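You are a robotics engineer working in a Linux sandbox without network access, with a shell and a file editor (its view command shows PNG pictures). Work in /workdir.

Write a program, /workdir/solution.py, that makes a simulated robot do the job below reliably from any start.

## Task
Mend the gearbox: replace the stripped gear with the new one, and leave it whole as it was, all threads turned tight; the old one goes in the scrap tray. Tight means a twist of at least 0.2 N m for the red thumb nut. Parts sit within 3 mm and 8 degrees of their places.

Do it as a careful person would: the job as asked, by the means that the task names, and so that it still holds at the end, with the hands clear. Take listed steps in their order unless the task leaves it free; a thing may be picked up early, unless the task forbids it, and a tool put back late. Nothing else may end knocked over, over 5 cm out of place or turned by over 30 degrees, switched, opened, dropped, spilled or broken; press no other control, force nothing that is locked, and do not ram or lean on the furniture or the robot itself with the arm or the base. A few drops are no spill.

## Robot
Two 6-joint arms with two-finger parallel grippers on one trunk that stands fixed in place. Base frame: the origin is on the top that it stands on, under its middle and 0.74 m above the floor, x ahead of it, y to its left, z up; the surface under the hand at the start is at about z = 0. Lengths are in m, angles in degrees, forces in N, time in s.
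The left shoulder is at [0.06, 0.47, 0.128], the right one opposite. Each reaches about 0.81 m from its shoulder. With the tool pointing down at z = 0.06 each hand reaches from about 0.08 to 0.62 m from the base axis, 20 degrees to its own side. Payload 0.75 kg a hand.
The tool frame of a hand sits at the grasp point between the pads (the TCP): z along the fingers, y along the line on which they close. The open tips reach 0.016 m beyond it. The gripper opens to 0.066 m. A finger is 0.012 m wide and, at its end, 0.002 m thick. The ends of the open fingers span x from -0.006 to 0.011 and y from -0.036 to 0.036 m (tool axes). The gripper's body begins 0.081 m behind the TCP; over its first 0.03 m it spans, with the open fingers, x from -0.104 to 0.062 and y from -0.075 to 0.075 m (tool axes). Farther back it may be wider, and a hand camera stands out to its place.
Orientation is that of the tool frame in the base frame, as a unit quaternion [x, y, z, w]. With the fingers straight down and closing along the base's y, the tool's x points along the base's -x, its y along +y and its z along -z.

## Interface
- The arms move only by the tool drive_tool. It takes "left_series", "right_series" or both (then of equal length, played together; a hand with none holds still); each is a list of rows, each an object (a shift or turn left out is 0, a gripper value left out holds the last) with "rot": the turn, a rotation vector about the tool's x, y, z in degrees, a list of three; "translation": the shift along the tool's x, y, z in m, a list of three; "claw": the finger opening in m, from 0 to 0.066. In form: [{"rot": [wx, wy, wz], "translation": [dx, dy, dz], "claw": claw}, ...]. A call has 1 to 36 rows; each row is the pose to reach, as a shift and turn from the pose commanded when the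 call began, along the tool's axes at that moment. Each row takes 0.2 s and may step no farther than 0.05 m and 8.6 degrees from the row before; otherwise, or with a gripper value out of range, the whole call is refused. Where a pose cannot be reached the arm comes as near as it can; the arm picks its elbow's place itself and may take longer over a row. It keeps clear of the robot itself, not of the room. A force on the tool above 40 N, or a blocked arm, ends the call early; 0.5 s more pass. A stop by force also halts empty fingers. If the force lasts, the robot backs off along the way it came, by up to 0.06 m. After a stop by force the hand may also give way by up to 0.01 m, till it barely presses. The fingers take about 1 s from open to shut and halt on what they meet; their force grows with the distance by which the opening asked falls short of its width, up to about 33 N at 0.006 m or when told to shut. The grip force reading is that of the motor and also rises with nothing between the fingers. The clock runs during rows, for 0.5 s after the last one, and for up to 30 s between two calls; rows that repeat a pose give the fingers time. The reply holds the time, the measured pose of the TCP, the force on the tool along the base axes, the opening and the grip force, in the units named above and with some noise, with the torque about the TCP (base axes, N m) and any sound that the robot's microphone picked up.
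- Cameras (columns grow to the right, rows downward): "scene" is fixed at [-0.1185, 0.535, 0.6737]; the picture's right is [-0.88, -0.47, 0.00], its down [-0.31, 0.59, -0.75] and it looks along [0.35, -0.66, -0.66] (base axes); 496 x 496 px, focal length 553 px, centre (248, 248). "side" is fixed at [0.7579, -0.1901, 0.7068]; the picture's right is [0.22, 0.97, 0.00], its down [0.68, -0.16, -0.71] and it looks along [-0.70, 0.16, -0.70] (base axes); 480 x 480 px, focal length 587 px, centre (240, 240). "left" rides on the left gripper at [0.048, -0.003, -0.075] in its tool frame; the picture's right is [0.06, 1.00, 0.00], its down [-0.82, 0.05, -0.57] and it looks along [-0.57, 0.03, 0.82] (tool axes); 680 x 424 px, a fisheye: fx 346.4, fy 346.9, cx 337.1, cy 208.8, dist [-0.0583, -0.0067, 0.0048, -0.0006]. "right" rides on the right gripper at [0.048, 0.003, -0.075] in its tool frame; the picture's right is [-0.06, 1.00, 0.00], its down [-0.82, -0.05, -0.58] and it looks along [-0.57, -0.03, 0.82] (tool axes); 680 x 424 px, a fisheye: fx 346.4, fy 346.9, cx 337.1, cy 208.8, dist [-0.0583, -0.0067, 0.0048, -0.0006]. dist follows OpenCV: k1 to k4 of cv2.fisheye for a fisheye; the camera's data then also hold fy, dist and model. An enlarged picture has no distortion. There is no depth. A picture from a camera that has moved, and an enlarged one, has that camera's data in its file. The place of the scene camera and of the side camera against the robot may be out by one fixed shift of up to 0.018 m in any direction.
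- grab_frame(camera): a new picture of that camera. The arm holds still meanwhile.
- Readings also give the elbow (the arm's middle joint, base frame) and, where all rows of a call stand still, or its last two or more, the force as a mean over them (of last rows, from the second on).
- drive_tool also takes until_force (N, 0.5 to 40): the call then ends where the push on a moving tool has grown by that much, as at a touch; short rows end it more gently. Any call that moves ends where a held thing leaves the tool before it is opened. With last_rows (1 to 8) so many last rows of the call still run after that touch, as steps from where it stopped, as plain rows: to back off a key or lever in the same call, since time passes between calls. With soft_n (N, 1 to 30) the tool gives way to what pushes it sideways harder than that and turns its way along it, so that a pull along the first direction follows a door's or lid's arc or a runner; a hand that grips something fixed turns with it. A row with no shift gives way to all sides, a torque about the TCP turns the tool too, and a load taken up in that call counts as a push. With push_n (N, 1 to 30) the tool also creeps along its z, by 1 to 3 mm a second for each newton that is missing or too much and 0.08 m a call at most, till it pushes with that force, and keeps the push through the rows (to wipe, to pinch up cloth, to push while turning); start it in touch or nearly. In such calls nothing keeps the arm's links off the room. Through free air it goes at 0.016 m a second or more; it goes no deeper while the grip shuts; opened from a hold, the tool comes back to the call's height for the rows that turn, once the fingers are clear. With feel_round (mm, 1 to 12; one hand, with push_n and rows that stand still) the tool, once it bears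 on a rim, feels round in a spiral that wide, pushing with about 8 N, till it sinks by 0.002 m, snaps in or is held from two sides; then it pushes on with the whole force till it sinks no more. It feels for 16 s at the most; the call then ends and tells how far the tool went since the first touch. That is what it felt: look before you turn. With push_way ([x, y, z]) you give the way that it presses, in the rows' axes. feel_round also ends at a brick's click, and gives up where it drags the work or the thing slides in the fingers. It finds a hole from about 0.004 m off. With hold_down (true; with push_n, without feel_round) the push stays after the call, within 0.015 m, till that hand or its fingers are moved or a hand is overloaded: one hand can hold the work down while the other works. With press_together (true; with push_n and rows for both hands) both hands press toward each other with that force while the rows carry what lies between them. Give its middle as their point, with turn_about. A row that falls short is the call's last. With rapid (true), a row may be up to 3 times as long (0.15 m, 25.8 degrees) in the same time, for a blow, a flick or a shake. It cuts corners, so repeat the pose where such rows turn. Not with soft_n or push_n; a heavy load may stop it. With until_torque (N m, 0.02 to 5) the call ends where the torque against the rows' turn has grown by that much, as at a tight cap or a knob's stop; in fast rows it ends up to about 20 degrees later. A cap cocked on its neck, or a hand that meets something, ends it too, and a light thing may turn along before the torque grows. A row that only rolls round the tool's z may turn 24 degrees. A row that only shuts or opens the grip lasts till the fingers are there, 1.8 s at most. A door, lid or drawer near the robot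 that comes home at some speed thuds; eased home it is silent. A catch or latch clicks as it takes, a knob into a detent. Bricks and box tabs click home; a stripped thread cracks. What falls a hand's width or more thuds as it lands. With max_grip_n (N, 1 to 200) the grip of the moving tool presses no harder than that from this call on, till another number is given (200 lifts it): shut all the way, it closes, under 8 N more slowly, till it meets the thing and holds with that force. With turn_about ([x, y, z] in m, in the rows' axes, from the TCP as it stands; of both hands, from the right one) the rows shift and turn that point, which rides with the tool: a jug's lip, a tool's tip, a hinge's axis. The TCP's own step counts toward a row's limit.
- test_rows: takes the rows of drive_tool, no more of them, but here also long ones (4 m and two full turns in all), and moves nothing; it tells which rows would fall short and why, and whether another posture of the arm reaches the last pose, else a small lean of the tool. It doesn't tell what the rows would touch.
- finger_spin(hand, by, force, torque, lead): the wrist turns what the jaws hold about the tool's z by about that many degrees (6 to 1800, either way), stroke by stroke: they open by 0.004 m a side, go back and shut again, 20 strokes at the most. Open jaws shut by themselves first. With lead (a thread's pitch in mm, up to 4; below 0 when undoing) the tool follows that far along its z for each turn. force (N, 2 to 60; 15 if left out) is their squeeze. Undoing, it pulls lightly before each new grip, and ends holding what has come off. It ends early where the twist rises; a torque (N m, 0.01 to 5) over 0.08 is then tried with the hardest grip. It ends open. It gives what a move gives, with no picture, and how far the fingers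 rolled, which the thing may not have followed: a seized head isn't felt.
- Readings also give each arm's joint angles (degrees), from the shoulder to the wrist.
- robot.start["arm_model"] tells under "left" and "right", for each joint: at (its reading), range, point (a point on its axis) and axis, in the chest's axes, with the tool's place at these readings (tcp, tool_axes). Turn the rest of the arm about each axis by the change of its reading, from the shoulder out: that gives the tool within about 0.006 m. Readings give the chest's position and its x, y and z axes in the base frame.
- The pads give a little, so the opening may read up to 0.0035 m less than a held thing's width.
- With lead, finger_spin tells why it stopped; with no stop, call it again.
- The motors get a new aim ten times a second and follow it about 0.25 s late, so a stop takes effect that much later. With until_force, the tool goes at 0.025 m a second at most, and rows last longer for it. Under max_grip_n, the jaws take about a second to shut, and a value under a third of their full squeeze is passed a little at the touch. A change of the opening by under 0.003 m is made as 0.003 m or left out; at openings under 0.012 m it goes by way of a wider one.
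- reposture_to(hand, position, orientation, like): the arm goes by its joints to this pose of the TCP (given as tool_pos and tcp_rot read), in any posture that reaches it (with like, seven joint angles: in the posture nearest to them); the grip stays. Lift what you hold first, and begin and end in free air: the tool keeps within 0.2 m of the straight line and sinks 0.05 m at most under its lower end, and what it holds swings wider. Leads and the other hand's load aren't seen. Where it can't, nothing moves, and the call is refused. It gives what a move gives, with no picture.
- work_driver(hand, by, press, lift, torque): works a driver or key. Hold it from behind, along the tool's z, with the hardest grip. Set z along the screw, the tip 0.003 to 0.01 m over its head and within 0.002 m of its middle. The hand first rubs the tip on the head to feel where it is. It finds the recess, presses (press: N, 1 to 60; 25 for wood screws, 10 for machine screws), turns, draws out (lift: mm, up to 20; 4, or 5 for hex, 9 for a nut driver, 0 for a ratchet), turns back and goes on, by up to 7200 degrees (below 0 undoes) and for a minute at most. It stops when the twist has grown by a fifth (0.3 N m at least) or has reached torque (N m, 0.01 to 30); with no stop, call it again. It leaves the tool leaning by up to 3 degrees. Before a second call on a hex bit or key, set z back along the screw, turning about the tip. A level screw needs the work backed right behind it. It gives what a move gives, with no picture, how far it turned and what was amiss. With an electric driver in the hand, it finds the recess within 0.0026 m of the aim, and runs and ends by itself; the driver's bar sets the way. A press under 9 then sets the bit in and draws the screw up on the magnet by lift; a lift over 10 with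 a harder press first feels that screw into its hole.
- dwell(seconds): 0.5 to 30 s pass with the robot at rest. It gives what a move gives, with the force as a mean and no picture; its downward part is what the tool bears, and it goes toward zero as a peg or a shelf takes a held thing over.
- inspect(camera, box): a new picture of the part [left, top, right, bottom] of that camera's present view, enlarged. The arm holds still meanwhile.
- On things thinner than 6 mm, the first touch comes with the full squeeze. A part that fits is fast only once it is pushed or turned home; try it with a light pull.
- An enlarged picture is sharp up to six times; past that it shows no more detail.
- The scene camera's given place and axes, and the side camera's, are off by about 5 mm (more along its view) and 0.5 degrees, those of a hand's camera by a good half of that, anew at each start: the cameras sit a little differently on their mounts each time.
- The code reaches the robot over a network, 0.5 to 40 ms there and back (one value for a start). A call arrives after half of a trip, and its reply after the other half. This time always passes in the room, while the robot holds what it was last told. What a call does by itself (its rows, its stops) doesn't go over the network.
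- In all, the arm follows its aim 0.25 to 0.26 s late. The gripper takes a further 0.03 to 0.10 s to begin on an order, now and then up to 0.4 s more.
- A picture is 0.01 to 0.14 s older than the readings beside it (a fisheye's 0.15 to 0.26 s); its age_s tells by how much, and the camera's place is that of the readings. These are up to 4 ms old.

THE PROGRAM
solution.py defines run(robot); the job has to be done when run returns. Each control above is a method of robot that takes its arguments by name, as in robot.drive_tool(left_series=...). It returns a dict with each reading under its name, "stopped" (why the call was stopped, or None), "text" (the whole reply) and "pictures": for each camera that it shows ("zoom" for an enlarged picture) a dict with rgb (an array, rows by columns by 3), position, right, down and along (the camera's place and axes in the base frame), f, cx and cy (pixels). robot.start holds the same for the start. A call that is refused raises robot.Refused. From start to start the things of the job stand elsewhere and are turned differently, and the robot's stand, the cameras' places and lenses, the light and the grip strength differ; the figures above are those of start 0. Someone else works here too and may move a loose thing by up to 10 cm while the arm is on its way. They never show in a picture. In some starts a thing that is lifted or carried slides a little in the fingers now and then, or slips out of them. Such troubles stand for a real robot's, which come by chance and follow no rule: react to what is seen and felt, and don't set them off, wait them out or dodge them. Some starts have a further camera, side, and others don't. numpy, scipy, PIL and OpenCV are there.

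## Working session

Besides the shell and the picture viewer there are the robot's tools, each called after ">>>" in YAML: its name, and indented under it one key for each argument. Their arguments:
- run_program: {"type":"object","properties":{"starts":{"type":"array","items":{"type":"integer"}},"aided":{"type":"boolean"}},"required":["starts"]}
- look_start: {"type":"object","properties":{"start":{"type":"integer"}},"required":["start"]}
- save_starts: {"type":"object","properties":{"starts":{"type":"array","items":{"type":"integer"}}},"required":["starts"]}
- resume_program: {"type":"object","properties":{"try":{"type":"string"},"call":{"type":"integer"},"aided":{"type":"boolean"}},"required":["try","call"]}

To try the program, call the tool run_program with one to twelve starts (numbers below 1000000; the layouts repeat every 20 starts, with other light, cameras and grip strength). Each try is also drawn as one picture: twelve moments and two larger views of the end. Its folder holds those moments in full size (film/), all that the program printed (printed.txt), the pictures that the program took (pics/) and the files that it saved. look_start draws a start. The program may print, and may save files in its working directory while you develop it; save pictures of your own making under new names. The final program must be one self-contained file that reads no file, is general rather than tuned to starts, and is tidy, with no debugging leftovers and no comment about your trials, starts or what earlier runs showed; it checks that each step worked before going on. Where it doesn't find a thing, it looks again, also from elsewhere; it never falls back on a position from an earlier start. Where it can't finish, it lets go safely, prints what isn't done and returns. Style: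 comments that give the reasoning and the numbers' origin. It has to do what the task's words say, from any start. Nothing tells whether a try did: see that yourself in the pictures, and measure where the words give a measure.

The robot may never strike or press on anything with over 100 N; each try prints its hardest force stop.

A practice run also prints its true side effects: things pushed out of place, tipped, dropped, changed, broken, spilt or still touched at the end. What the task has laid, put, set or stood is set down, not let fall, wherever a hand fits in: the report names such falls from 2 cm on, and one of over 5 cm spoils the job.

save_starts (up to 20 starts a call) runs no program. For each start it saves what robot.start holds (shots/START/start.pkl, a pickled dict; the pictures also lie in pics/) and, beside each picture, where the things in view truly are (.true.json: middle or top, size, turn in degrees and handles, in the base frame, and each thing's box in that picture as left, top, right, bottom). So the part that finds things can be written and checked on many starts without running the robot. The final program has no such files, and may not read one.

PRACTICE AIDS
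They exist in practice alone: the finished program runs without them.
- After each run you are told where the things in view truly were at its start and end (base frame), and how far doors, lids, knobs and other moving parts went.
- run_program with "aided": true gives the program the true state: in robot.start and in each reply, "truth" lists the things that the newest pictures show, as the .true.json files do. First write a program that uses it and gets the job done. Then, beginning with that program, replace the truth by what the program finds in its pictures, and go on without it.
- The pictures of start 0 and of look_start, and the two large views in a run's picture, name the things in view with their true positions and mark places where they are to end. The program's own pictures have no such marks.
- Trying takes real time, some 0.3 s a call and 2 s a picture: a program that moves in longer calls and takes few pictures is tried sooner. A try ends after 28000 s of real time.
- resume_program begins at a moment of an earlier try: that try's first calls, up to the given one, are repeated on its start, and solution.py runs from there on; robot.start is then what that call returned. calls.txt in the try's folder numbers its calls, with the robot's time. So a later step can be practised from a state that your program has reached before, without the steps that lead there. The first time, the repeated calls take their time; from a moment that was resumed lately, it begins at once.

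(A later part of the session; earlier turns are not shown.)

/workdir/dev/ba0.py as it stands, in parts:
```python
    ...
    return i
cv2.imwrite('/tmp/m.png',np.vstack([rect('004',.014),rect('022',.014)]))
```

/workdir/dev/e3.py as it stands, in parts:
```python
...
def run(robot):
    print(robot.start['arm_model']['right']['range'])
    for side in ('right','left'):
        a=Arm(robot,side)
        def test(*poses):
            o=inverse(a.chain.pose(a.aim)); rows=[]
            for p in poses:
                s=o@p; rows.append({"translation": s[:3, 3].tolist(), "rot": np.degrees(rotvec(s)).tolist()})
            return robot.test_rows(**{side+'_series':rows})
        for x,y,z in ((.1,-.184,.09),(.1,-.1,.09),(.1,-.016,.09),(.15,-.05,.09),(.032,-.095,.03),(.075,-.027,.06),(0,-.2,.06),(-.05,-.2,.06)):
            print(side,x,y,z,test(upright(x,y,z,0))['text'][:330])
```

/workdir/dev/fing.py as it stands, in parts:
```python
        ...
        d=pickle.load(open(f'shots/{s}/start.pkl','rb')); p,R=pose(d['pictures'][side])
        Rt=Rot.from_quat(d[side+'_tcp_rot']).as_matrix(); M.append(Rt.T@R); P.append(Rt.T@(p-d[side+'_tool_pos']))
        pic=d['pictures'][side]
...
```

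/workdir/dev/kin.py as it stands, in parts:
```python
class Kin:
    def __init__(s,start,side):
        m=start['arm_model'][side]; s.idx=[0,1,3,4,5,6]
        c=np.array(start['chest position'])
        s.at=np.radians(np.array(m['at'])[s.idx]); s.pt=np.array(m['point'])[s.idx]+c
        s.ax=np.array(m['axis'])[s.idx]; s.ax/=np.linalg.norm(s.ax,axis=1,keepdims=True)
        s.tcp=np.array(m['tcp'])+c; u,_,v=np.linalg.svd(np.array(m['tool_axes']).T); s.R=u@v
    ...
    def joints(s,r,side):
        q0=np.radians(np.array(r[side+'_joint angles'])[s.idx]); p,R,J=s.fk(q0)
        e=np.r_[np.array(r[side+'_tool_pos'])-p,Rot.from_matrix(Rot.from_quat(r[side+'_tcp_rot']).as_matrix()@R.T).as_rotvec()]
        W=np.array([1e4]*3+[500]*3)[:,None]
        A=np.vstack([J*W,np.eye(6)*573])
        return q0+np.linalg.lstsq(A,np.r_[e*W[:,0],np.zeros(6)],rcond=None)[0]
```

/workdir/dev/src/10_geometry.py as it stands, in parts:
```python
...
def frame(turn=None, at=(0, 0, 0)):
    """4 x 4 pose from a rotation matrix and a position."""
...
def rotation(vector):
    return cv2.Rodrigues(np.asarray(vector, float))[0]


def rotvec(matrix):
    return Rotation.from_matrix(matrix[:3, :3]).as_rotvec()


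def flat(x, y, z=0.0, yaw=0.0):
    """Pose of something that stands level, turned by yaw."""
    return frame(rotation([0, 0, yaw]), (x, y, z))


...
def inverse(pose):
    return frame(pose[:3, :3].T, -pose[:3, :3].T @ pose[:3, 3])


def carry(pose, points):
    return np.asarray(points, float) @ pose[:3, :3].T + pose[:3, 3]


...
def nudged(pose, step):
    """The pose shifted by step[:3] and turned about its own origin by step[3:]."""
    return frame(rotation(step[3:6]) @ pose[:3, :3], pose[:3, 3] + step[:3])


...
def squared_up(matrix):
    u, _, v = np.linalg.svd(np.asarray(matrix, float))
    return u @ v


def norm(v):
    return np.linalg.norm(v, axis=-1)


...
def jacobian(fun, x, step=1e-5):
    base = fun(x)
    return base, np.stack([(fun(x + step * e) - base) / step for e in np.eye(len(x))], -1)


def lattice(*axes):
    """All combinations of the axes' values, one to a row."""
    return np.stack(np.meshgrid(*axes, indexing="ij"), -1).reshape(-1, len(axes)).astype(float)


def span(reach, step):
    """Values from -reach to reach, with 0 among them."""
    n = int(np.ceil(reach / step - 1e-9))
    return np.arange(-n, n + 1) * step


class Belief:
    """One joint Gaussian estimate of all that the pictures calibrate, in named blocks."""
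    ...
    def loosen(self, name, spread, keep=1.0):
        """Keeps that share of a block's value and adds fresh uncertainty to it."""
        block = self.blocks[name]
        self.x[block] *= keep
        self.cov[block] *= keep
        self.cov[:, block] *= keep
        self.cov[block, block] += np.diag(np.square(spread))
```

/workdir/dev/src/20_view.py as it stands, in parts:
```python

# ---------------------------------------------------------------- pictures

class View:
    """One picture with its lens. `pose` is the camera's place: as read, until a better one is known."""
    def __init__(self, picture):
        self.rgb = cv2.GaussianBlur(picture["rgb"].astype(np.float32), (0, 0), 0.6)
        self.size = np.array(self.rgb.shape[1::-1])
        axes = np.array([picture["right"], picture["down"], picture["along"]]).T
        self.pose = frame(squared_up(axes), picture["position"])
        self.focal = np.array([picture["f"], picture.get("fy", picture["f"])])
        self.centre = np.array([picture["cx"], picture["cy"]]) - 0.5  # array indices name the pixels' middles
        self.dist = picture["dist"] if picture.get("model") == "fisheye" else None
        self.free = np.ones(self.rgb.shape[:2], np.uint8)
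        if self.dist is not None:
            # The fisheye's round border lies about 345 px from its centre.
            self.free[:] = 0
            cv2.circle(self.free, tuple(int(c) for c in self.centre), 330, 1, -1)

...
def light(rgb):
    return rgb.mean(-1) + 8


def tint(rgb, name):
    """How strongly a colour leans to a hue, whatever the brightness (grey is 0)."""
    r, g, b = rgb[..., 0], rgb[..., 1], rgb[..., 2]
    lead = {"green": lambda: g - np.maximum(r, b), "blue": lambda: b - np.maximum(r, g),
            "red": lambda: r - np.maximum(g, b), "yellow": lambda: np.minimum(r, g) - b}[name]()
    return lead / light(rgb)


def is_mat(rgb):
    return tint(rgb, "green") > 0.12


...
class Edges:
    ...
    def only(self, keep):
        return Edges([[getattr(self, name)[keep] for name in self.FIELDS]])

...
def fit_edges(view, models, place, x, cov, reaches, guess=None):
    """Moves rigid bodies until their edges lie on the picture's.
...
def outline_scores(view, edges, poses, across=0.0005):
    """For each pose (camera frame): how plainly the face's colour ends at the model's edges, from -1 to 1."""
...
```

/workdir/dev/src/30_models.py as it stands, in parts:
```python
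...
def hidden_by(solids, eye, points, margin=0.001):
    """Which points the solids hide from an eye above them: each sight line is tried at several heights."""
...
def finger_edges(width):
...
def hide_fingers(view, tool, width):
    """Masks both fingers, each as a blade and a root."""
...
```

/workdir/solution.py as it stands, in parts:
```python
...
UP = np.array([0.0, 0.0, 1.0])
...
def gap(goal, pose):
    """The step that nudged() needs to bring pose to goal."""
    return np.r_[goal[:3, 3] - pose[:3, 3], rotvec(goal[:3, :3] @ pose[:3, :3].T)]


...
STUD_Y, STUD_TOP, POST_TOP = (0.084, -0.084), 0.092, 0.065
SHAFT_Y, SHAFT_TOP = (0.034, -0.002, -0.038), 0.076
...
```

```bash
cd /workdir/dev; cat > src/50_arm.py <<'E'


# ---------------------------------------------------------------- the arms

def about(axis, angles):
    """Rotation matrices about the y (1) or z (2) axis, for any shape of angles."""
    a, b = (axis + 1) % 3, (axis + 2) % 3
    turn = np.zeros(np.shape(angles) + (3, 3))
    turn[..., axis, axis] = 1
    turn[..., a, a] = turn[..., b, b] = np.cos(angles)
    turn[..., b, a] = np.sin(angles)
    turn[..., a, b] = -turn[..., b, a]
    return turn


def hand_turn(yaw, lean=0.0):
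    """Tool orientation. At yaw 0 the fingers close along y and the camera is on the -x side.

    A lean turns the tool about the closing line, so the pads stay upright;
    above zero it moves the wrist away from the camera's side.
    """
    return about(2, yaw) @ about(1, np.pi + np.asarray(lean))


class Chain:
    """Kinematics of one arm (waist, shoulder, elbow, roll, pitch, roll), sized from the robot's own model."""

    JOINTS = [0, 1, 3, 4, 5, 6]  # the third of the seven readings is a dummy
    # The robot's guard against itself halts the waist at 77 degrees, and near
    # zero pitch the two rolls fall into line. Plans keep clear of both.
    WAIST_LIMIT, LEAST_PITCH = 75.5 * DEG, 15 * DEG

    def __init__(self, start, side):
        model = start["arm_model"][side]
        points = np.array(model["point"])[self.JOINTS]
        self.shoulder = points[1] + start["chest position"]
        self.sense = np.sign(model["axis"][0][2])
        upper = points[2] - points[1]
        self.upper, self.fore, self.hand = norm(upper), norm(points[4] - points[2]), norm(model["tcp"] - points[4])
        ahead = np.cross(model["axis"][1], UP)
        self.crook = np.arctan2(upper @ ahead, upper[2]) - model["at"][1] * DEG
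        self.low, self.high = (np.radians(model["range"])[self.JOINTS] + (4 * DEG, -4 * DEG)).T
        self.high[0], self.low[4] = self.WAIST_LIMIT, self.LEAST_PITCH

    def links(self, q):
        """The elbow's and the wrist's places and the tool's orientation."""
        waist = about(2, self.sense * q[0])
        forearm = waist @ about(1, q[1] + q[2])
        elbow = self.shoulder + self.upper * waist @ (np.sin(q[1] + self.crook), 0, np.cos(q[1] + self.crook))
        turn = forearm @ about(2, self.sense * q[3]) @ about(1, q[4]) @ about(2, self.sense * q[5])
        return elbow, elbow + self.fore * forearm[:, 2], turn

    def pose(self, q):
        _, wrist, turn = self.links(q)
        return frame(turn, wrist + self.hand * turn[:, 2])

    def joints(self, poses):
        """Joint angles, elbow up, for one pose or a stack. Out of reach, the arm comes out straight."""
        x, y, z = np.moveaxis(poses[..., :3, 3] - self.hand * poses[..., :3, 2] - self.shoulder, -1, 0)
        a, b, waist = self.upper, self.fore, np.arctan2(y, x)
        bend = np.arccos(np.clip((x * x + y * y + z * z - a * a - b * b) / (2 * a * b), -1, 1))
        rise = np.arctan2(np.hypot(x, y), z) - np.arctan2(b * np.sin(bend), a + b * np.cos(bend))
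        w = np.swapaxes(about(2, waist) @ about(1, rise + bend), -1, -2) @ poses[..., :3, :3]
        rolls = np.arctan2(w[..., 1, 2], w[..., 0, 2]), np.arctan2(w[..., 2, 1], -w[..., 2, 0])
        return np.stack([self.sense * waist, rise - self.crook, bend + self.crook,
                         self.sense * rolls[0], np.arccos(np.clip(w[..., 2, 2], -1, 1)), self.sense * rolls[1]], -1)

    def allows(self, q):
        bent = q[..., 2] - self.crook > 25 * DEG  # a nearly straight arm cannot correct its reach
        return np.all((q >= self.low) & (q <= self.high), -1) & bent & (np.abs(q[..., 3]) < 80 * DEG)


class Arm:
    """Moves one arm by its joints, allowing for their friction and for what the pictures calibrate.

    The true joint angles are the read ones plus offsets that stay the same
    through a job. What these do not explain is a small "local" error of the
    tool's pose, which is forgotten as the hand moves on.
    """

    LOCAL = np.r_[[0.0006] * 3, [0.15 * DEG] * 3]

    def __init__(self, robot, side, belief):
        self.robot, self.side, self.belief = robot, side, belief
        self.chain = Chain(robot.start, side)
        belief.add((side, "joints"), np.radians([0.6, 0.6, 0.7, 2.5, 2.5, 2.5]))
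        belief.add((side, "mount"), [0.003] * 3 + [0.005] * 3)
        belief.add((side, "local"), self.LOCAL)
        self.sign = s = 1 if side == "left" else -1
        self.mount = frame(squared_up([[s * 0.060, -0.8165, -0.5743], [0.9982, s * 0.049, s * 0.0347], [0, -0.5753, 0.818]]),
                           (0.0477, -s * 0.003, -0.075))
        self.q = None
        self.note(robot.start)
        self.aim = self.q.copy()
        # Aim minus angle at which each joint slides, backward and forward; learned anew with every move.
        self.slip = np.radians([[-0.2, -1.3, -0.7, -0.25, -0.25, -0.25], [0.2, 0.5, 0.3, 0.25, 0.25, 0.25]])

    def note(self, reply):
        """Takes in a reply. Joint angles (read to 0.1 degree) and tool pose (0.1 mm) refine each other."""
        q = np.radians(reply[self.side + "_joint angles"])[Chain.JOINTS]
        read = frame(Rotation.from_quat(reply[self.side + "_tcp_rot"]).as_matrix(), reply[self.side + "_tool_pos"])
        miss, slope = jacobian(lambda v: np.repeat([1e4, 500], 3) * gap(read, self.chain.pose(v)), q)
        q -= np.linalg.solve(slope.T @ slope + np.eye(6) / (0.1 * DEG) ** 2, slope.T @ miss)
        if self.q is not None:
            keep = np.exp(-norm(q - self.q) / (40 * DEG))
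            self.belief.loosen((self.side, "local"), self.LOCAL * np.sqrt(1 - keep ** 2), keep)
        self.q, self.width, self.stopped = q, reply[self.side + "_width"], reply.get("stopped")
        self.force, self.torque = np.array(reply[self.side + "_force"]), np.array(reply[self.side + "_torque"])
        self.reply = reply  # DEV

    def tool_at(self, q, x=None):
        return nudged(self.chain.pose(q + self.belief.of((self.side, "joints"), x)), self.belief.of((self.side, "local"), x))

    @property
    def tool(self):
        return self.tool_at(self.q)

    def lens(self, x=None):
        """The camera's pose in the tool's frame."""
        return nudged(self.mount, self.belief.of((self.side, "mount"), x))

    def joints_for(self, goals):
        local = self.belief.of((self.side, "local"))
        goals = np.array(goals, float)
        goals[..., :3, :3] = rotation(-local[3:]) @ goals[..., :3, :3]
        goals[..., :3, 3] -= local[:3]
        return self.chain.joints(goals) - self.belief.of((self.side, "joints"))

    def play(self, aims, claw=None, **options):
        """Sends joint aims as rows, cut finer where a step is more than a row may take."""
        path = [self.aim]
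        for aim in aims:
            step = gap(self.chain.pose(aim), self.chain.pose(path[-1]))
            most = 23 * DEG if np.array_equal(aim[:5], path[-1][:5]) else 8 * DEG
            path += list(np.linspace(path[-1], aim, 1 + int(max(1, np.ceil(norm(step[:3]) / 0.045), np.ceil(norm(step[3:]) / most))))[1:])
        for first in range(1, len(path), 36):
            origin, rows, turn = inverse(self.chain.pose(self.aim)), [], np.zeros(3)
            for aim in path[first:first + 36]:
                step = origin @ self.chain.pose(aim)
                short = rotvec(step)
                turn = min(short, short * (1 - 2 * np.pi / max(norm(short), 1e-9)), key=lambda v: norm(v - turn))
                rows.append({"translation": step[:3, 3].round(6).tolist(), "rot": np.degrees(turn).round(4).tolist()})
                if claw is not None:
                    rows[-1]["claw"] = float(claw)
            self.note(self.robot.drive_tool(**{self.side + "_series": rows}, **options))
            self.aim = aim.copy()
            if self.stopped:
                # After a stop the robot's aim lies on the way of the rows, as far along as the tool got.
                way = np.vstack([np.linspace(a, b, 20) for a, b in zip(path[first - 1:first + 35], path[first:first + 36])])
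                self.aim = way[norm(way - self.q).argmin()]
                return

    def follow(self, path, touching=False, **options):
        """Leads the joints along a path, each aim running ahead of its joint by the slip."""
        stands, lead, aims = self.q.copy(), self.slip.mean(0), []
        way = np.full(6, -1)
        for q in path:
            moves = np.abs(q - stands) > np.radians([0.04, 0.07, 0.07, 0.12, 0.12, 0.2])
            way = np.where(moves, q > stands, way)
            stands = np.where(moves, q, stands)
            lead = np.where(moves, self.slip[way, range(6)], lead)
            if not aims and len(path) > 1:
                aims.append(self.q + lead)  # a first row takes up the slack, so that all joints start together
            aims.append(stands + lead)
        before = self.q
        self.play(aims, **options)
        if touching or self.stopped:
            return
        far = norm(self.q - before) > 5 * DEG
        for j in np.flatnonzero(moves if len(path) > 1 else way >= 0):
            change = self.aim[j] - self.q[j] - self.slip[way[j], j]
            # On a long way it is gravity that has changed, which moves both ends of the slack alike.
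            self.slip[slice(None) if far else way[j], j] += change
            lack = np.radians([0.1, 0.8, 0.5, 0.2, 0.2, 0.2][j]) - (self.slip[1, j] - self.slip[0, j])
            self.slip[1 - way[j], j] += max(lack, 0) * (1 - 2 * way[j])

    def line(self, goal, step=0.02, **options):
        """Moves the tool straight to a pose, `step` metres to a row."""
        start = self.tool
        way = gap(goal, start)
        n = int(max(1, np.ceil(norm(way[:3]) / step), np.ceil(norm(way[3:]) / (6 * DEG))))
        self.follow(self.joints_for([nudged(start, way * (k + 1) / n) for k in range(n)]), **options)

    def settle(self, goal, across=0.0005, tries=10):
        """Works the tool onto a pose in free air. Says whether it is there, to `across` sideways."""
        for n in range(tries + 1):
            miss = gap(goal @ frame(at=TIP), self.tool @ frame(at=TIP))
            there = norm(miss[:2]) < across and abs(miss[2]) < 2 * across and norm(miss[3:]) < 0.4 * DEG + 5 * across
            if there or n == tries:
                return there
            self.follow([self.joints_for(goal)])

    def grip(self, opening, **options):
        self.play([self.aim], claw=opening, **options)

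    def picture(self):
        """A new picture, with the fingers masked. The pause lets the picture's age pass with the arm at rest."""
        self.note(self.robot.dwell(seconds=0.5))
        view = View(self.robot.grab_frame(camera=self.side)["pictures"][self.side])
        view.arm, view.q, view.width = self, self.q, self.width
        view.pose = self.tool @ self.lens()
        hide_fingers(view, self.tool, self.width)
        return view
E
cat > dbg.py <<'E'
import json,glob,pickle,sys,time
def _src(*names):
    import glob
    return ''.join(open(f).read() for f in sorted(glob.glob('/workdir/dev/src/*.py')) if not names or any(n in f for n in names))
exec(_src())
np.set_printoptions(precision=4,suppress=True,linewidth=200)
def load(f):
    f=f[:-4] if f.endswith('.png') else f
    d=json.load(open(f+'.json')); d['rgb']=cv2.imread(f+'.png')[:,:,::-1].copy(); return d
def draw(view,fit,scale=2,crop=None,gamma=0.7):
    im=(255*(np.clip(view.rgb[:,:,::-1],0,255)/255)**gamma).astype('uint8'); im[view.free==0]//=2
    im=cv2.resize(im,None,fx=scale,fy=scale,interpolation=cv2.INTER_CUBIC)
    for f in (fit if isinstance(fit,list) else [fit]):
        if f is None or not hasattr(f,'debug'): continue
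        for a,v,s,m in zip(*f.debug):
            if s: cv2.circle(im,tuple(((a+.5)*scale*16-8).astype(int)),16,(0,255,0) if v and abs(m)<1.0 else (0,160,255) if v else (0,0,255),-1,cv2.LINE_AA,4)
    if crop: im=im[max(0,int(crop[1]*scale)):int(crop[3]*scale),max(0,int(crop[0]*scale)):int(crop[2]*scale)]
    return np.ascontiguousarray(im)
def montage(ims,cols,out='/tmp/m.png',labels=None):
    h=max(i.shape[0] for i in ims); w=max(i.shape[1] for i in ims)
    ims=[np.pad(i,((0,h-i.shape[0]),(0,w-i.shape[1]),(0,0))) for i in ims]
    for i,l in zip(ims,labels or []): cv2.putText(i,str(l),(5,15),0,0.5,(0,255,255),1)
    while len(ims)%cols: ims.append(ims[0]*0)
    cv2.imwrite(out,np.vstack([np.hstack(ims[i:i+cols]) for i in range(0,len(ims),cols)]))
E
sed -i 's|fit.debug = .*|fit.debug = (view.pixels(np.vstack([carry(p, b.points) for b, p in zip(bodies, place(x))])), valid, shown, miss)  # DEV|' src/20_view.py
cat > /tmp/k.py <<'E'
exec(open('/workdir/dev/dbg.py').read())
class R: pass
for S in (0,5,12):
  r=R(); r.start=st=pickle.load(open(f'/workdir/shots/{S}/start.pkl','rb'))
  b=Belief()
  for side in('left','right'):
    a=Arm(r,side,b); c=a.chain
    print(c.upper,c.fore,c.hand,c.crook/DEG,a.q/DEG,a.tool[:3,3],st[side+'_tool_pos'],(c.joints(a.tool)-a.q).round(6), c.allows(a.q), c.links(a.q)[0],st[side+'_elbow'])
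    print(gap(frame(hand_turn(0)),frame(a.tool[:3,:3]))[3:]/DEG)
print(hand_turn(0,.3))
E
python /tmp/k.py
```

```text
0.3058541155518428 0.3000162828914458 0.19981744168115054 11.22579707131919 [51.624  16.0864 65.8398  0.0083 98.775  51.5046] [0.33   0.1291 0.242 ] [0.33, 0.1291, 0.242] [ 0. -0.  0. -0. -0.  0.] True [0.1471 0.3601 0.3997] [0.1469, 0.36, 0.4]
[-0.5442 -0.4424  0.1206]
0.30588177454696447 0.30003303151486505 0.19971054053304252 11.225299145422625 [49.7472  4.6481 81.4957  0.0433 94.4223 49.6152] [ 0.3061 -0.179   0.2426] [0.3061, -0.179, 0.2426] [ 0. -0.  0. -0.  0.  0.] True [ 0.1141 -0.406   0.4221] [0.1139, -0.406, 0.422]
[ 0.4037 -0.3992 -0.1351]
0.30590099705623713 0.30000603327266606 0.19982227103103395 11.222667232071863 [ 52.844   24.9199  48.1299   0.0254 107.7346  52.8225] [0.3404 0.0995 0.2625] [0.3404, 0.0995, 0.2625] [ 0. -0. -0. -0.  0.  0.] True [0.1688 0.3261 0.3748] [0.1691, 0.3261, 0.375]
[-0.6105 -0.4932  0.029 ]
0.3059219998627101 0.2999775658278465 0.199714646433355 11.225463484354513 [50.171   7.3994 77.9159 -0.0982 95.325  50.4459] [ 0.3127 -0.1674  0.2425] [0.3127, -0.1674, 0.2425] [ 0. -0.  0.  0. -0.  0.] True [ 0.1224 -0.3951  0.4177] [0.1221, -0.395, 0.418]
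[ 0.5552 -0.3337  0.2835]
0.3058423940528847 0.2999987499973959 0.19970813704003146 11.227523446347456 [ 0.1502 -3.3964 85.173  -0.0854 98.6802  0.1163] [0.3968 0.4695 0.2743] [0.3968, 0.4695, 0.2743] [ 0. -0.  0.  0.  0.  0.] True [0.1015 0.47   0.4311] [0.1021, 0.47, 0.431]
[-0.0856 -0.4567  0.0213]
0.3058480178127692 0.3000558114751321 0.19980482977145475 11.218502167647042 [ 27.2704 -14.2969  95.7509  -0.0228  98.9623  27.229 ] [ 0.3077 -0.3422  0.2783] [0.3077, -0.3422, 0.2783] [-0.  0. -0.  0.  0. -0.] True [ 0.0452 -0.4774  0.4335] [0.0449, -0.478, 0.433]
[ 0.2107 -0.3597 -0.0379]
[[-0.9553  0.     -0.2955]
 [ 0.      1.      0.    ]
 [ 0.2955  0.     -0.9553]]
```

```bash
cd /workdir/dev; cat > src/60_sight.py <<'E'


# ---------------------------------------------------------------- what the robot knows of the bench

def is_pale(rgb, mat):
    return (np.ptp(rgb, axis=-1) < 0.3 * light(rgb)) & ~is_mat(rgb) & (light(rgb) > 0.95 * mat)


def is_black(rgb, mat):
    return (np.ptp(rgb, axis=-1) < 0.35 * light(rgb)) & ~is_mat(rgb) & (light(rgb) < 0.95 * mat)


def is_brown(rgb, mat):
    return (tint(rgb, "red") > 0.15) & (tint(rgb, "yellow") > 0.1)


def is_red(rgb, mat=None):
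    return (tint(rgb, "red") > 0.4) & (tint(rgb, "yellow") < 0.15)


def is_blue(rgb, mat=None):
    return tint(rgb, "blue") > 0.25


class Part:
    """A loose thing. It is on its `seat` in the gearbox, in a `hand`, or lies at `pose` (None while it is lost)."""

    def __init__(self, name, model, colour, seat=None):
        self.name, self.model, self.colour, self.seat = name, model, colour, seat
        self.seated, self.hand, self.in_hand, self.pose = seat is not None, None, None, None


def refine(view, model, pose, spread, reach, turn):
    """Fits a model to the picture near a pose (base frame). Gives the pose and the fit.

    Teeth and lobes repeat, so a search over `reach` metres and `turn` radians
    first finds the right one. `spread` is the prior of the six-fold fit.
    """
    camera = inverse(view.pose)
    edges = model.edges(carry(inverse(pose), view.pose[:3, 3]))
    radius = norm(edges.points[:, :2]).max()
    pixel = norm(pose[:3, 3] - view.pose[:3, 3]) / view.focal[0]
    step = max(2 * pixel, 0.0007)
    tries = lattice(span(reach, step), span(reach, step), span(min(turn, model.period / 2), step / radius))
    poses = np.tile(np.eye(4), (len(tries), 1, 1))
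    poses[:, :3, :3], poses[:, :2, 3] = about(2, tries[:, 2]), tries[:, :2]
    sparse = edges.only(np.random.default_rng(0).permutation(len(edges.points))[:100])
    best = pose @ poses[outline_scores(view, sparse, camera @ pose @ poses, 0.75 * step).argmax()]
    fit = fit_edges(view, [model.edges], lambda x: [camera @ nudged(pose, x)], np.zeros(6), np.diag(np.square(spread)),
                    (4, 3, 2), gap(best, pose))
    return nudged(pose, fit.x), fit


class Sight:
    """Calibration and the places of things, as the hand cameras show them."""

    def __init__(self, robot):
        self.belief = Belief()
        self.arms = [Arm(robot, side, self.belief) for side in ("left", "right")]
        self.belief.add("fixture", [0.03, 0.03, 0.1])
        self.belief.add("case", [0.0008, 0.0008, 0.4 * DEG])
        seats = [flat(0, y, z) for y, z in zip(SHAFT_Y, SHOULDER_Z)]
        self.old = Part("stripped gear", Gear, is_brown, seats[0])
        self.new = Part("new gear", Gear, is_pale, seats[0])
        self.new.seated = False
        self.middle = Part("middle gear", Gear, is_black, seats[1])
        self.output = Part("output gear", Gear, is_pale, seats[2])
        self.bridge = Part("bridge", Bridge, is_blue, flat(0, 0, POST_TOP))
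        self.nuts = [Part(name + " nut", Nut, is_red, flat(0, y, BRIDGE_TOP)) for name, y in zip(("first", "second"), STUD_Y)]
        self.tray = Part("scrap tray", Tray, is_red)
        self.parts = [self.old, self.new, self.middle, self.output, self.bridge, *self.nuts, self.tray]

    def fixture(self, x=None):
        a, b, yaw = self.belief.of("fixture", x)
        return flat(a, b, 0, yaw)

    def gearbox(self, x=None):
        a, b, yaw = self.belief.of("case", x)
        return self.fixture(x) @ flat(a, b, 0, yaw)

    def pose_of(self, part):
        if part.hand:
            return part.hand.tool @ part.in_hand
        return self.gearbox() @ part.seat if part.seated else part.pose

    def gearbox_solids(self, without=None):
        """The case and what is seated in it, in the gearbox's frame."""
        shifts = [(p.model.solids, p.seat[:3, 3]) for p in self.parts if p.seated and p is not without]
        return CASE_SOLIDS + [np.add(solid, (x, y, 0, 0, 0, z, z)) for solids, (x, y, z) in shifts for solid in solids]

    def place_camera(self, view):
        view.pose = view.arm.tool_at(view.q) @ view.arm.lens()

    def sight_fingers(self, view):
        """Finds how the camera sits on the hand from the fingers' outline."""
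        edges = finger_edges(view.width)
        bare, view.free = view.free, np.ones_like(view.free)
        fit = fit_edges(view, [lambda eye: edges], lambda x: [inverse(view.arm.lens(x))], self.belief.x, self.belief.cov, (20, 8, 4, 3))
        view.free = bare
        view.fits.append(fit)  # DEV
        return self.accept(view, fit, 0.75)

    def accept(self, view, fit, share):
        if fit.share < share or fit.met < 40:
            return False
        self.belief.x, self.belief.cov = fit.x, fit.cov
        self.place_camera(view)
        return True

    def sight_gearbox(self, view, guess=None):
        """Fits the fixture and the case; this calibrates the arm as well. Says whether they were seen."""
        solids, arm = self.gearbox_solids(), view.arm

        def unhidden(outline):
            def model(eye):
                edges = outline(eye)
                return edges.only(~hidden_by(solids, eye, edges.points))
            return model

        def place(x):
            camera = inverse(arm.tool_at(view.q, x) @ arm.lens(x))
            return camera @ self.fixture(x), camera @ self.gearbox(x)

        for reaches in ((8, 4, 3), (24, 12, 6, 3, 3)):
            fit = fit_edges(view, [unhidden(fixture_edges), unhidden(case_edges)], place, self.belief.x, self.belief.cov, reaches, guess)
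            view.fits.append(fit)  # DEV
            if self.accept(view, fit, 0.65):
                return True
        return False

    def sight_load(self, view, part, reach=0.003):
        """Fits the held part in the fingers. Says whether it was seen there."""
        tool = view.arm.tool_at(view.q)
        pose, fit = refine(view, part.model, tool @ part.in_hand, np.r_[[0.002] * 3, [2 * DEG] * 2, 10 * DEG], reach, 10 * DEG)
        view.fits.append(fit)  # DEV
        seen = fit.share > 0.6 and fit.met >= 25
        if seen:
            part.in_hand = inverse(tool) @ pose
        return seen
E
python - <<'E'
import re
s=open('src/20_view.py').read()
s=s.replace("        self.free = np.ones(self.rgb.shape[:2], np.uint8)\n","        self.free = np.ones(self.rgb.shape[:2], np.uint8)\n        self.fits = []  # DEV\n")
open('src/20_view.py','w').write(s)
E
cat > t2.py <<'E'
exec(open('/workdir/dev/dbg.py').read())
class R: pass
r=R(); r.start=pickle.load(open('/workdir/shots/0/start.pkl','rb'))
S=Sight(r); a=S.arms[1]
def mk(pic,q,w):
    v=View(pic); 
    if q is None: q=a.chain.joints(v.pose@inverse(a.mount))
    keep=np.exp(-norm(q-a.q)/(40*DEG)); S.belief.loosen(('right','local'),a.LOCAL*np.sqrt(1-keep**2),keep); a.q=q
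    v.arm,v.q,v.width=a,q,w; S.place_camera(v); hide_fingers(v,a.tool,w); return v
log=[l for l in pickle.load(open('/workdir/runs/018_start0/log.pkl','rb')) if l['tag']!='zoom']
for p in S.parts: p.seated=False
S.belief.of('fixture')[:]=.25,-.05,0
S.belief.of(('right','joints'))[:]=np.radians([-.2,.1,-.2,-1,1.5,1.5])
for i in [0,25,26,27,28,30,33,36,40,45,50]:
    l=log[i]; t=time.time(); v=mk(l['pic'],l['q'],l['width'])
    if i in(0,25): print('fingers',S.sight_fingers(v),v.fits[-1].share); v=mk(l['pic'],l['q'],l['width'])
    before=a.tool; g0=S.gearbox()
    ok=S.sight_gearbox(v); print(i,ok,[(f.met,round(f.share,2)) for f in v.fits],(gap(inverse(S.gearbox())@a.tool,inverse(g0)@before)[:3]*1e3).round(1),(S.belief.of(('right','joints'))/DEG).round(2),S.belief.of('fixture'),S.belief.of('case')*1e3,round(time.time()-t,2))
print(S.belief.of(('right','mount'))*1e3)
P='/workdir/runs/016_start0/pics/%03d_right'
ims=[];lab=[]
def crop(v,c,h=130): return draw(v,v.fits,2,(c[0]-h,c[1]-h,c[0]+h,c[1]+h))
# held
for n,part,w,tip in((177,S.bridge,.0292,0),(181,S.bridge,.0292,0),(203,S.output,.0177,0),(208,S.output,.0177,0),(231,S.middle,.019,0),(236,S.middle,.019,0),(271,S.old,.019,0),(277,S.old,.019,0)):
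    v=mk(load(P%n),None,w)
    part.in_hand=inverse(frame(hand_turn(np.pi/2),(0,-.004 if part.model is Gear else 0,part.model.tip_height+.0156)))
    t=time.time(); ok=S.sight_load(v,part,.004); f=v.fits[-1]
    print(n,ok,f.met,round(f.share,2),(part.in_hand[:3,3]*1e3).round(1),(part.in_hand[:2,2]/DEG).round(1),(np.sqrt(np.diag(f.cov))*1e3).round(1),round(time.time()-t,2))
    ims.append(crop(v,(337,170),150)); lab.append(n)
for n,parts in ((215,((Gear,.209,-.279),(Gear,.281,-.282),(Nut,.179,-.208))),(242,((Gear,.209,-.279),(Gear,.281,-.282),(Gear,.137,-.288),(Nut,.179,-.208),(Nut,.13,-.202))),(286,((Gear,.278,-.205),(Nut,.179,-.208),(Nut,.13,-.202))),(188,((Bridge,.175,-.058),))):
    v=mk(load(P%n),None,.034 if n!=188 else .042)
    for m,x,y in parts:
        t=time.time(); pose,f=refine(v,m,flat(x+.002,y-.001),np.r_[.004,.004,.001,.3*DEG,.3*DEG,30*DEG],.005,np.pi if m is not Bridge else 4*DEG); v.fits.append(f)
        print(n,m.__name__,f.met,round(f.share,2),((pose[:3,3]-(x,y,0))*1e3).round(1),round(time.time()-t,2))
    ims.append(draw(v,v.fits,2,(150,0,450,300))); lab.append(n)
montage(ims,4,labels=lab)
E
python t2.py
```

```text
fingers True 0.9274193548387096
0 True [(480, np.float64(0.98))] [ 2.3  2.3 -0.1] [-0.2   0.11 -0.19 -1.59  1.7   1.51] [ 0.2495 -0.0536 -0.0001] [-0.2975 -0.1989  0.4654] 0.08
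fingers True 1.0
25 True [(412, np.float64(0.98))] [-0.1 -0.4 -0.5] [-0.19  0.14 -0.2  -1.43  1.78  1.97] [ 0.2489 -0.0533 -0.0091] [-0.2716 -0.2341  0.4313] 0.08
26 True [(373, np.float64(0.98))] [-0.   0.1 -0.1] [-0.19  0.14 -0.2  -1.45  1.75  2.1 ] [ 0.249  -0.0532 -0.0113] [-0.2653 -0.2757  0.1916] 0.07
27 True [(531, np.float64(0.97))] [ 0.2  0.  -0.1] [-0.19  0.11 -0.15 -1.44  1.75  2.14] [ 0.2488 -0.0534 -0.0119] [-0.2711 -0.2654  0.29  ] 0.07
28 True [(517, np.float64(0.98))] [-0.4  0.1 -0.1] [-0.19  0.09 -0.11 -1.42  1.77  2.14] [ 0.2488 -0.0537 -0.0118] [-0.2712 -0.2537  0.3894] 0.07
30 True [(383, np.float64(0.96))] [-0.3 -0.1  0.1] [-0.19  0.08 -0.1  -1.39  1.76  2.16] [ 0.2487 -0.0537 -0.0122] [-0.2723 -0.2447  0.3151] 0.06
33 True [(575, np.float64(0.98))] [-0.3 -0.1 -0.2] [-0.19  0.04 -0.03 -1.4   1.73  2.08] [ 0.2487 -0.0538 -0.0111] [-0.2714 -0.2407  0.3803] 0.06
36 True [(452, np.float64(0.99))] [ 0.1  0.  -0.2] [-0.19  0.05 -0.05 -1.39  1.73  2.07] [ 0.2487 -0.0537 -0.0111] [-0.273  -0.2533  0.3427] 0.06
40 True [(458, np.float64(0.99))] [-0.2  0.1  0.2] [-0.19  0.05 -0.05 -1.4   1.73  2.07] [ 0.2488 -0.0537 -0.0111] [-0.274  -0.2511  0.451 ] 0.06
45 True [(289, np.float64(0.98))] [-0.2 -0.   0.1] [-0.19  0.04 -0.04 -1.4   1.72  2.1 ] [ 0.2488 -0.0537 -0.0116] [-0.2707 -0.2514  0.4151] 0.07
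50 True [(543, np.float64(0.98))] [ 0.  -0.6 -0.5] [-0.19  0.14 -0.18 -1.39  1.77  2.12] [ 0.249  -0.0532 -0.0117] [-0.2687 -0.2458  0.4013] 0.06
[-1.5157 -0.8391  1.3491  0.2602 -3.4407  1.7726]
177 True 110 0.89 [ 0.9 -0.1 16. ] [-0.1  0.1] [ 0.2  0.2  0.3  4.4 27.3  1.6] 0.54
181 True 111 0.9 [ 1.  -0.  15.9] [-0.2 -0. ] [ 0.2  0.2  0.3  4.3 27.3  1.4] 0.42
203 True 54 0.67 [-2.  -0.1 27.7] [0.4 0.1] [ 0.2  0.3  0.5 12.1 14.1  7.1] 0.08
208 True 66 0.81 [-1.8 -0.2 27.5] [0.4 0.3] [ 0.2  0.3  0.4 12.4 13.6  6.5] 0.08
231 False 24 0.3 [-4.   0.  27.4] [-0.  0.] [ 0.6  0.5  0.9 22.3 26.9 19. ] 0.08
236 False 20 0.25 [-4.   0.  27.4] [-0.  0.] [ 0.6  0.6  1.1 31.8 28.8 23.5] 0.08
271 True 58 0.76 [-3.6  0.1 29.8] [-0.4 -0.2] [ 0.3  0.3  0.5 13.6 16.3  7.8] 0.07
277 True 58 0.76 [-3.5 -0.  29.8] [-0.6  0.2] [ 0.3  0.3  0.5 13.5 17.5  7.9] 0.07
215 Gear 63 0.41 [-3.8  0.2  0.2] 0.05
215 Gear 68 0.45 [-0.6  0.2  0.1] 0.02
215 Nut 52 0.64 [-3.4  4.2  0.3] 0.04
242 Gear 88 0.58 [-0.3  0.7  0.3] 0.03
242 Gear 76 0.58 [ 2.4 -0.2  0.3] 0.03
242 Gear 80 0.53 [-2.8  1.6  0.4] 0.04
242 Nut 49 0.67 [-0.8  4.5  0.3] 0.04
242 Nut 50 0.51 [-2.4  5.1  0.4] 0.04
286 Gear 113 0.74 [-3.4 -1.7  0.2] 0.05
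286 Nut 73 0.77 [-4.6 -0.9  0.5] 0.05
286 Nut 77 0.75 [-5.2  0.2  0.6] 0.04
188 Bridge 58 0.42 [-1.4 -0.1  0.2] 0.09
```

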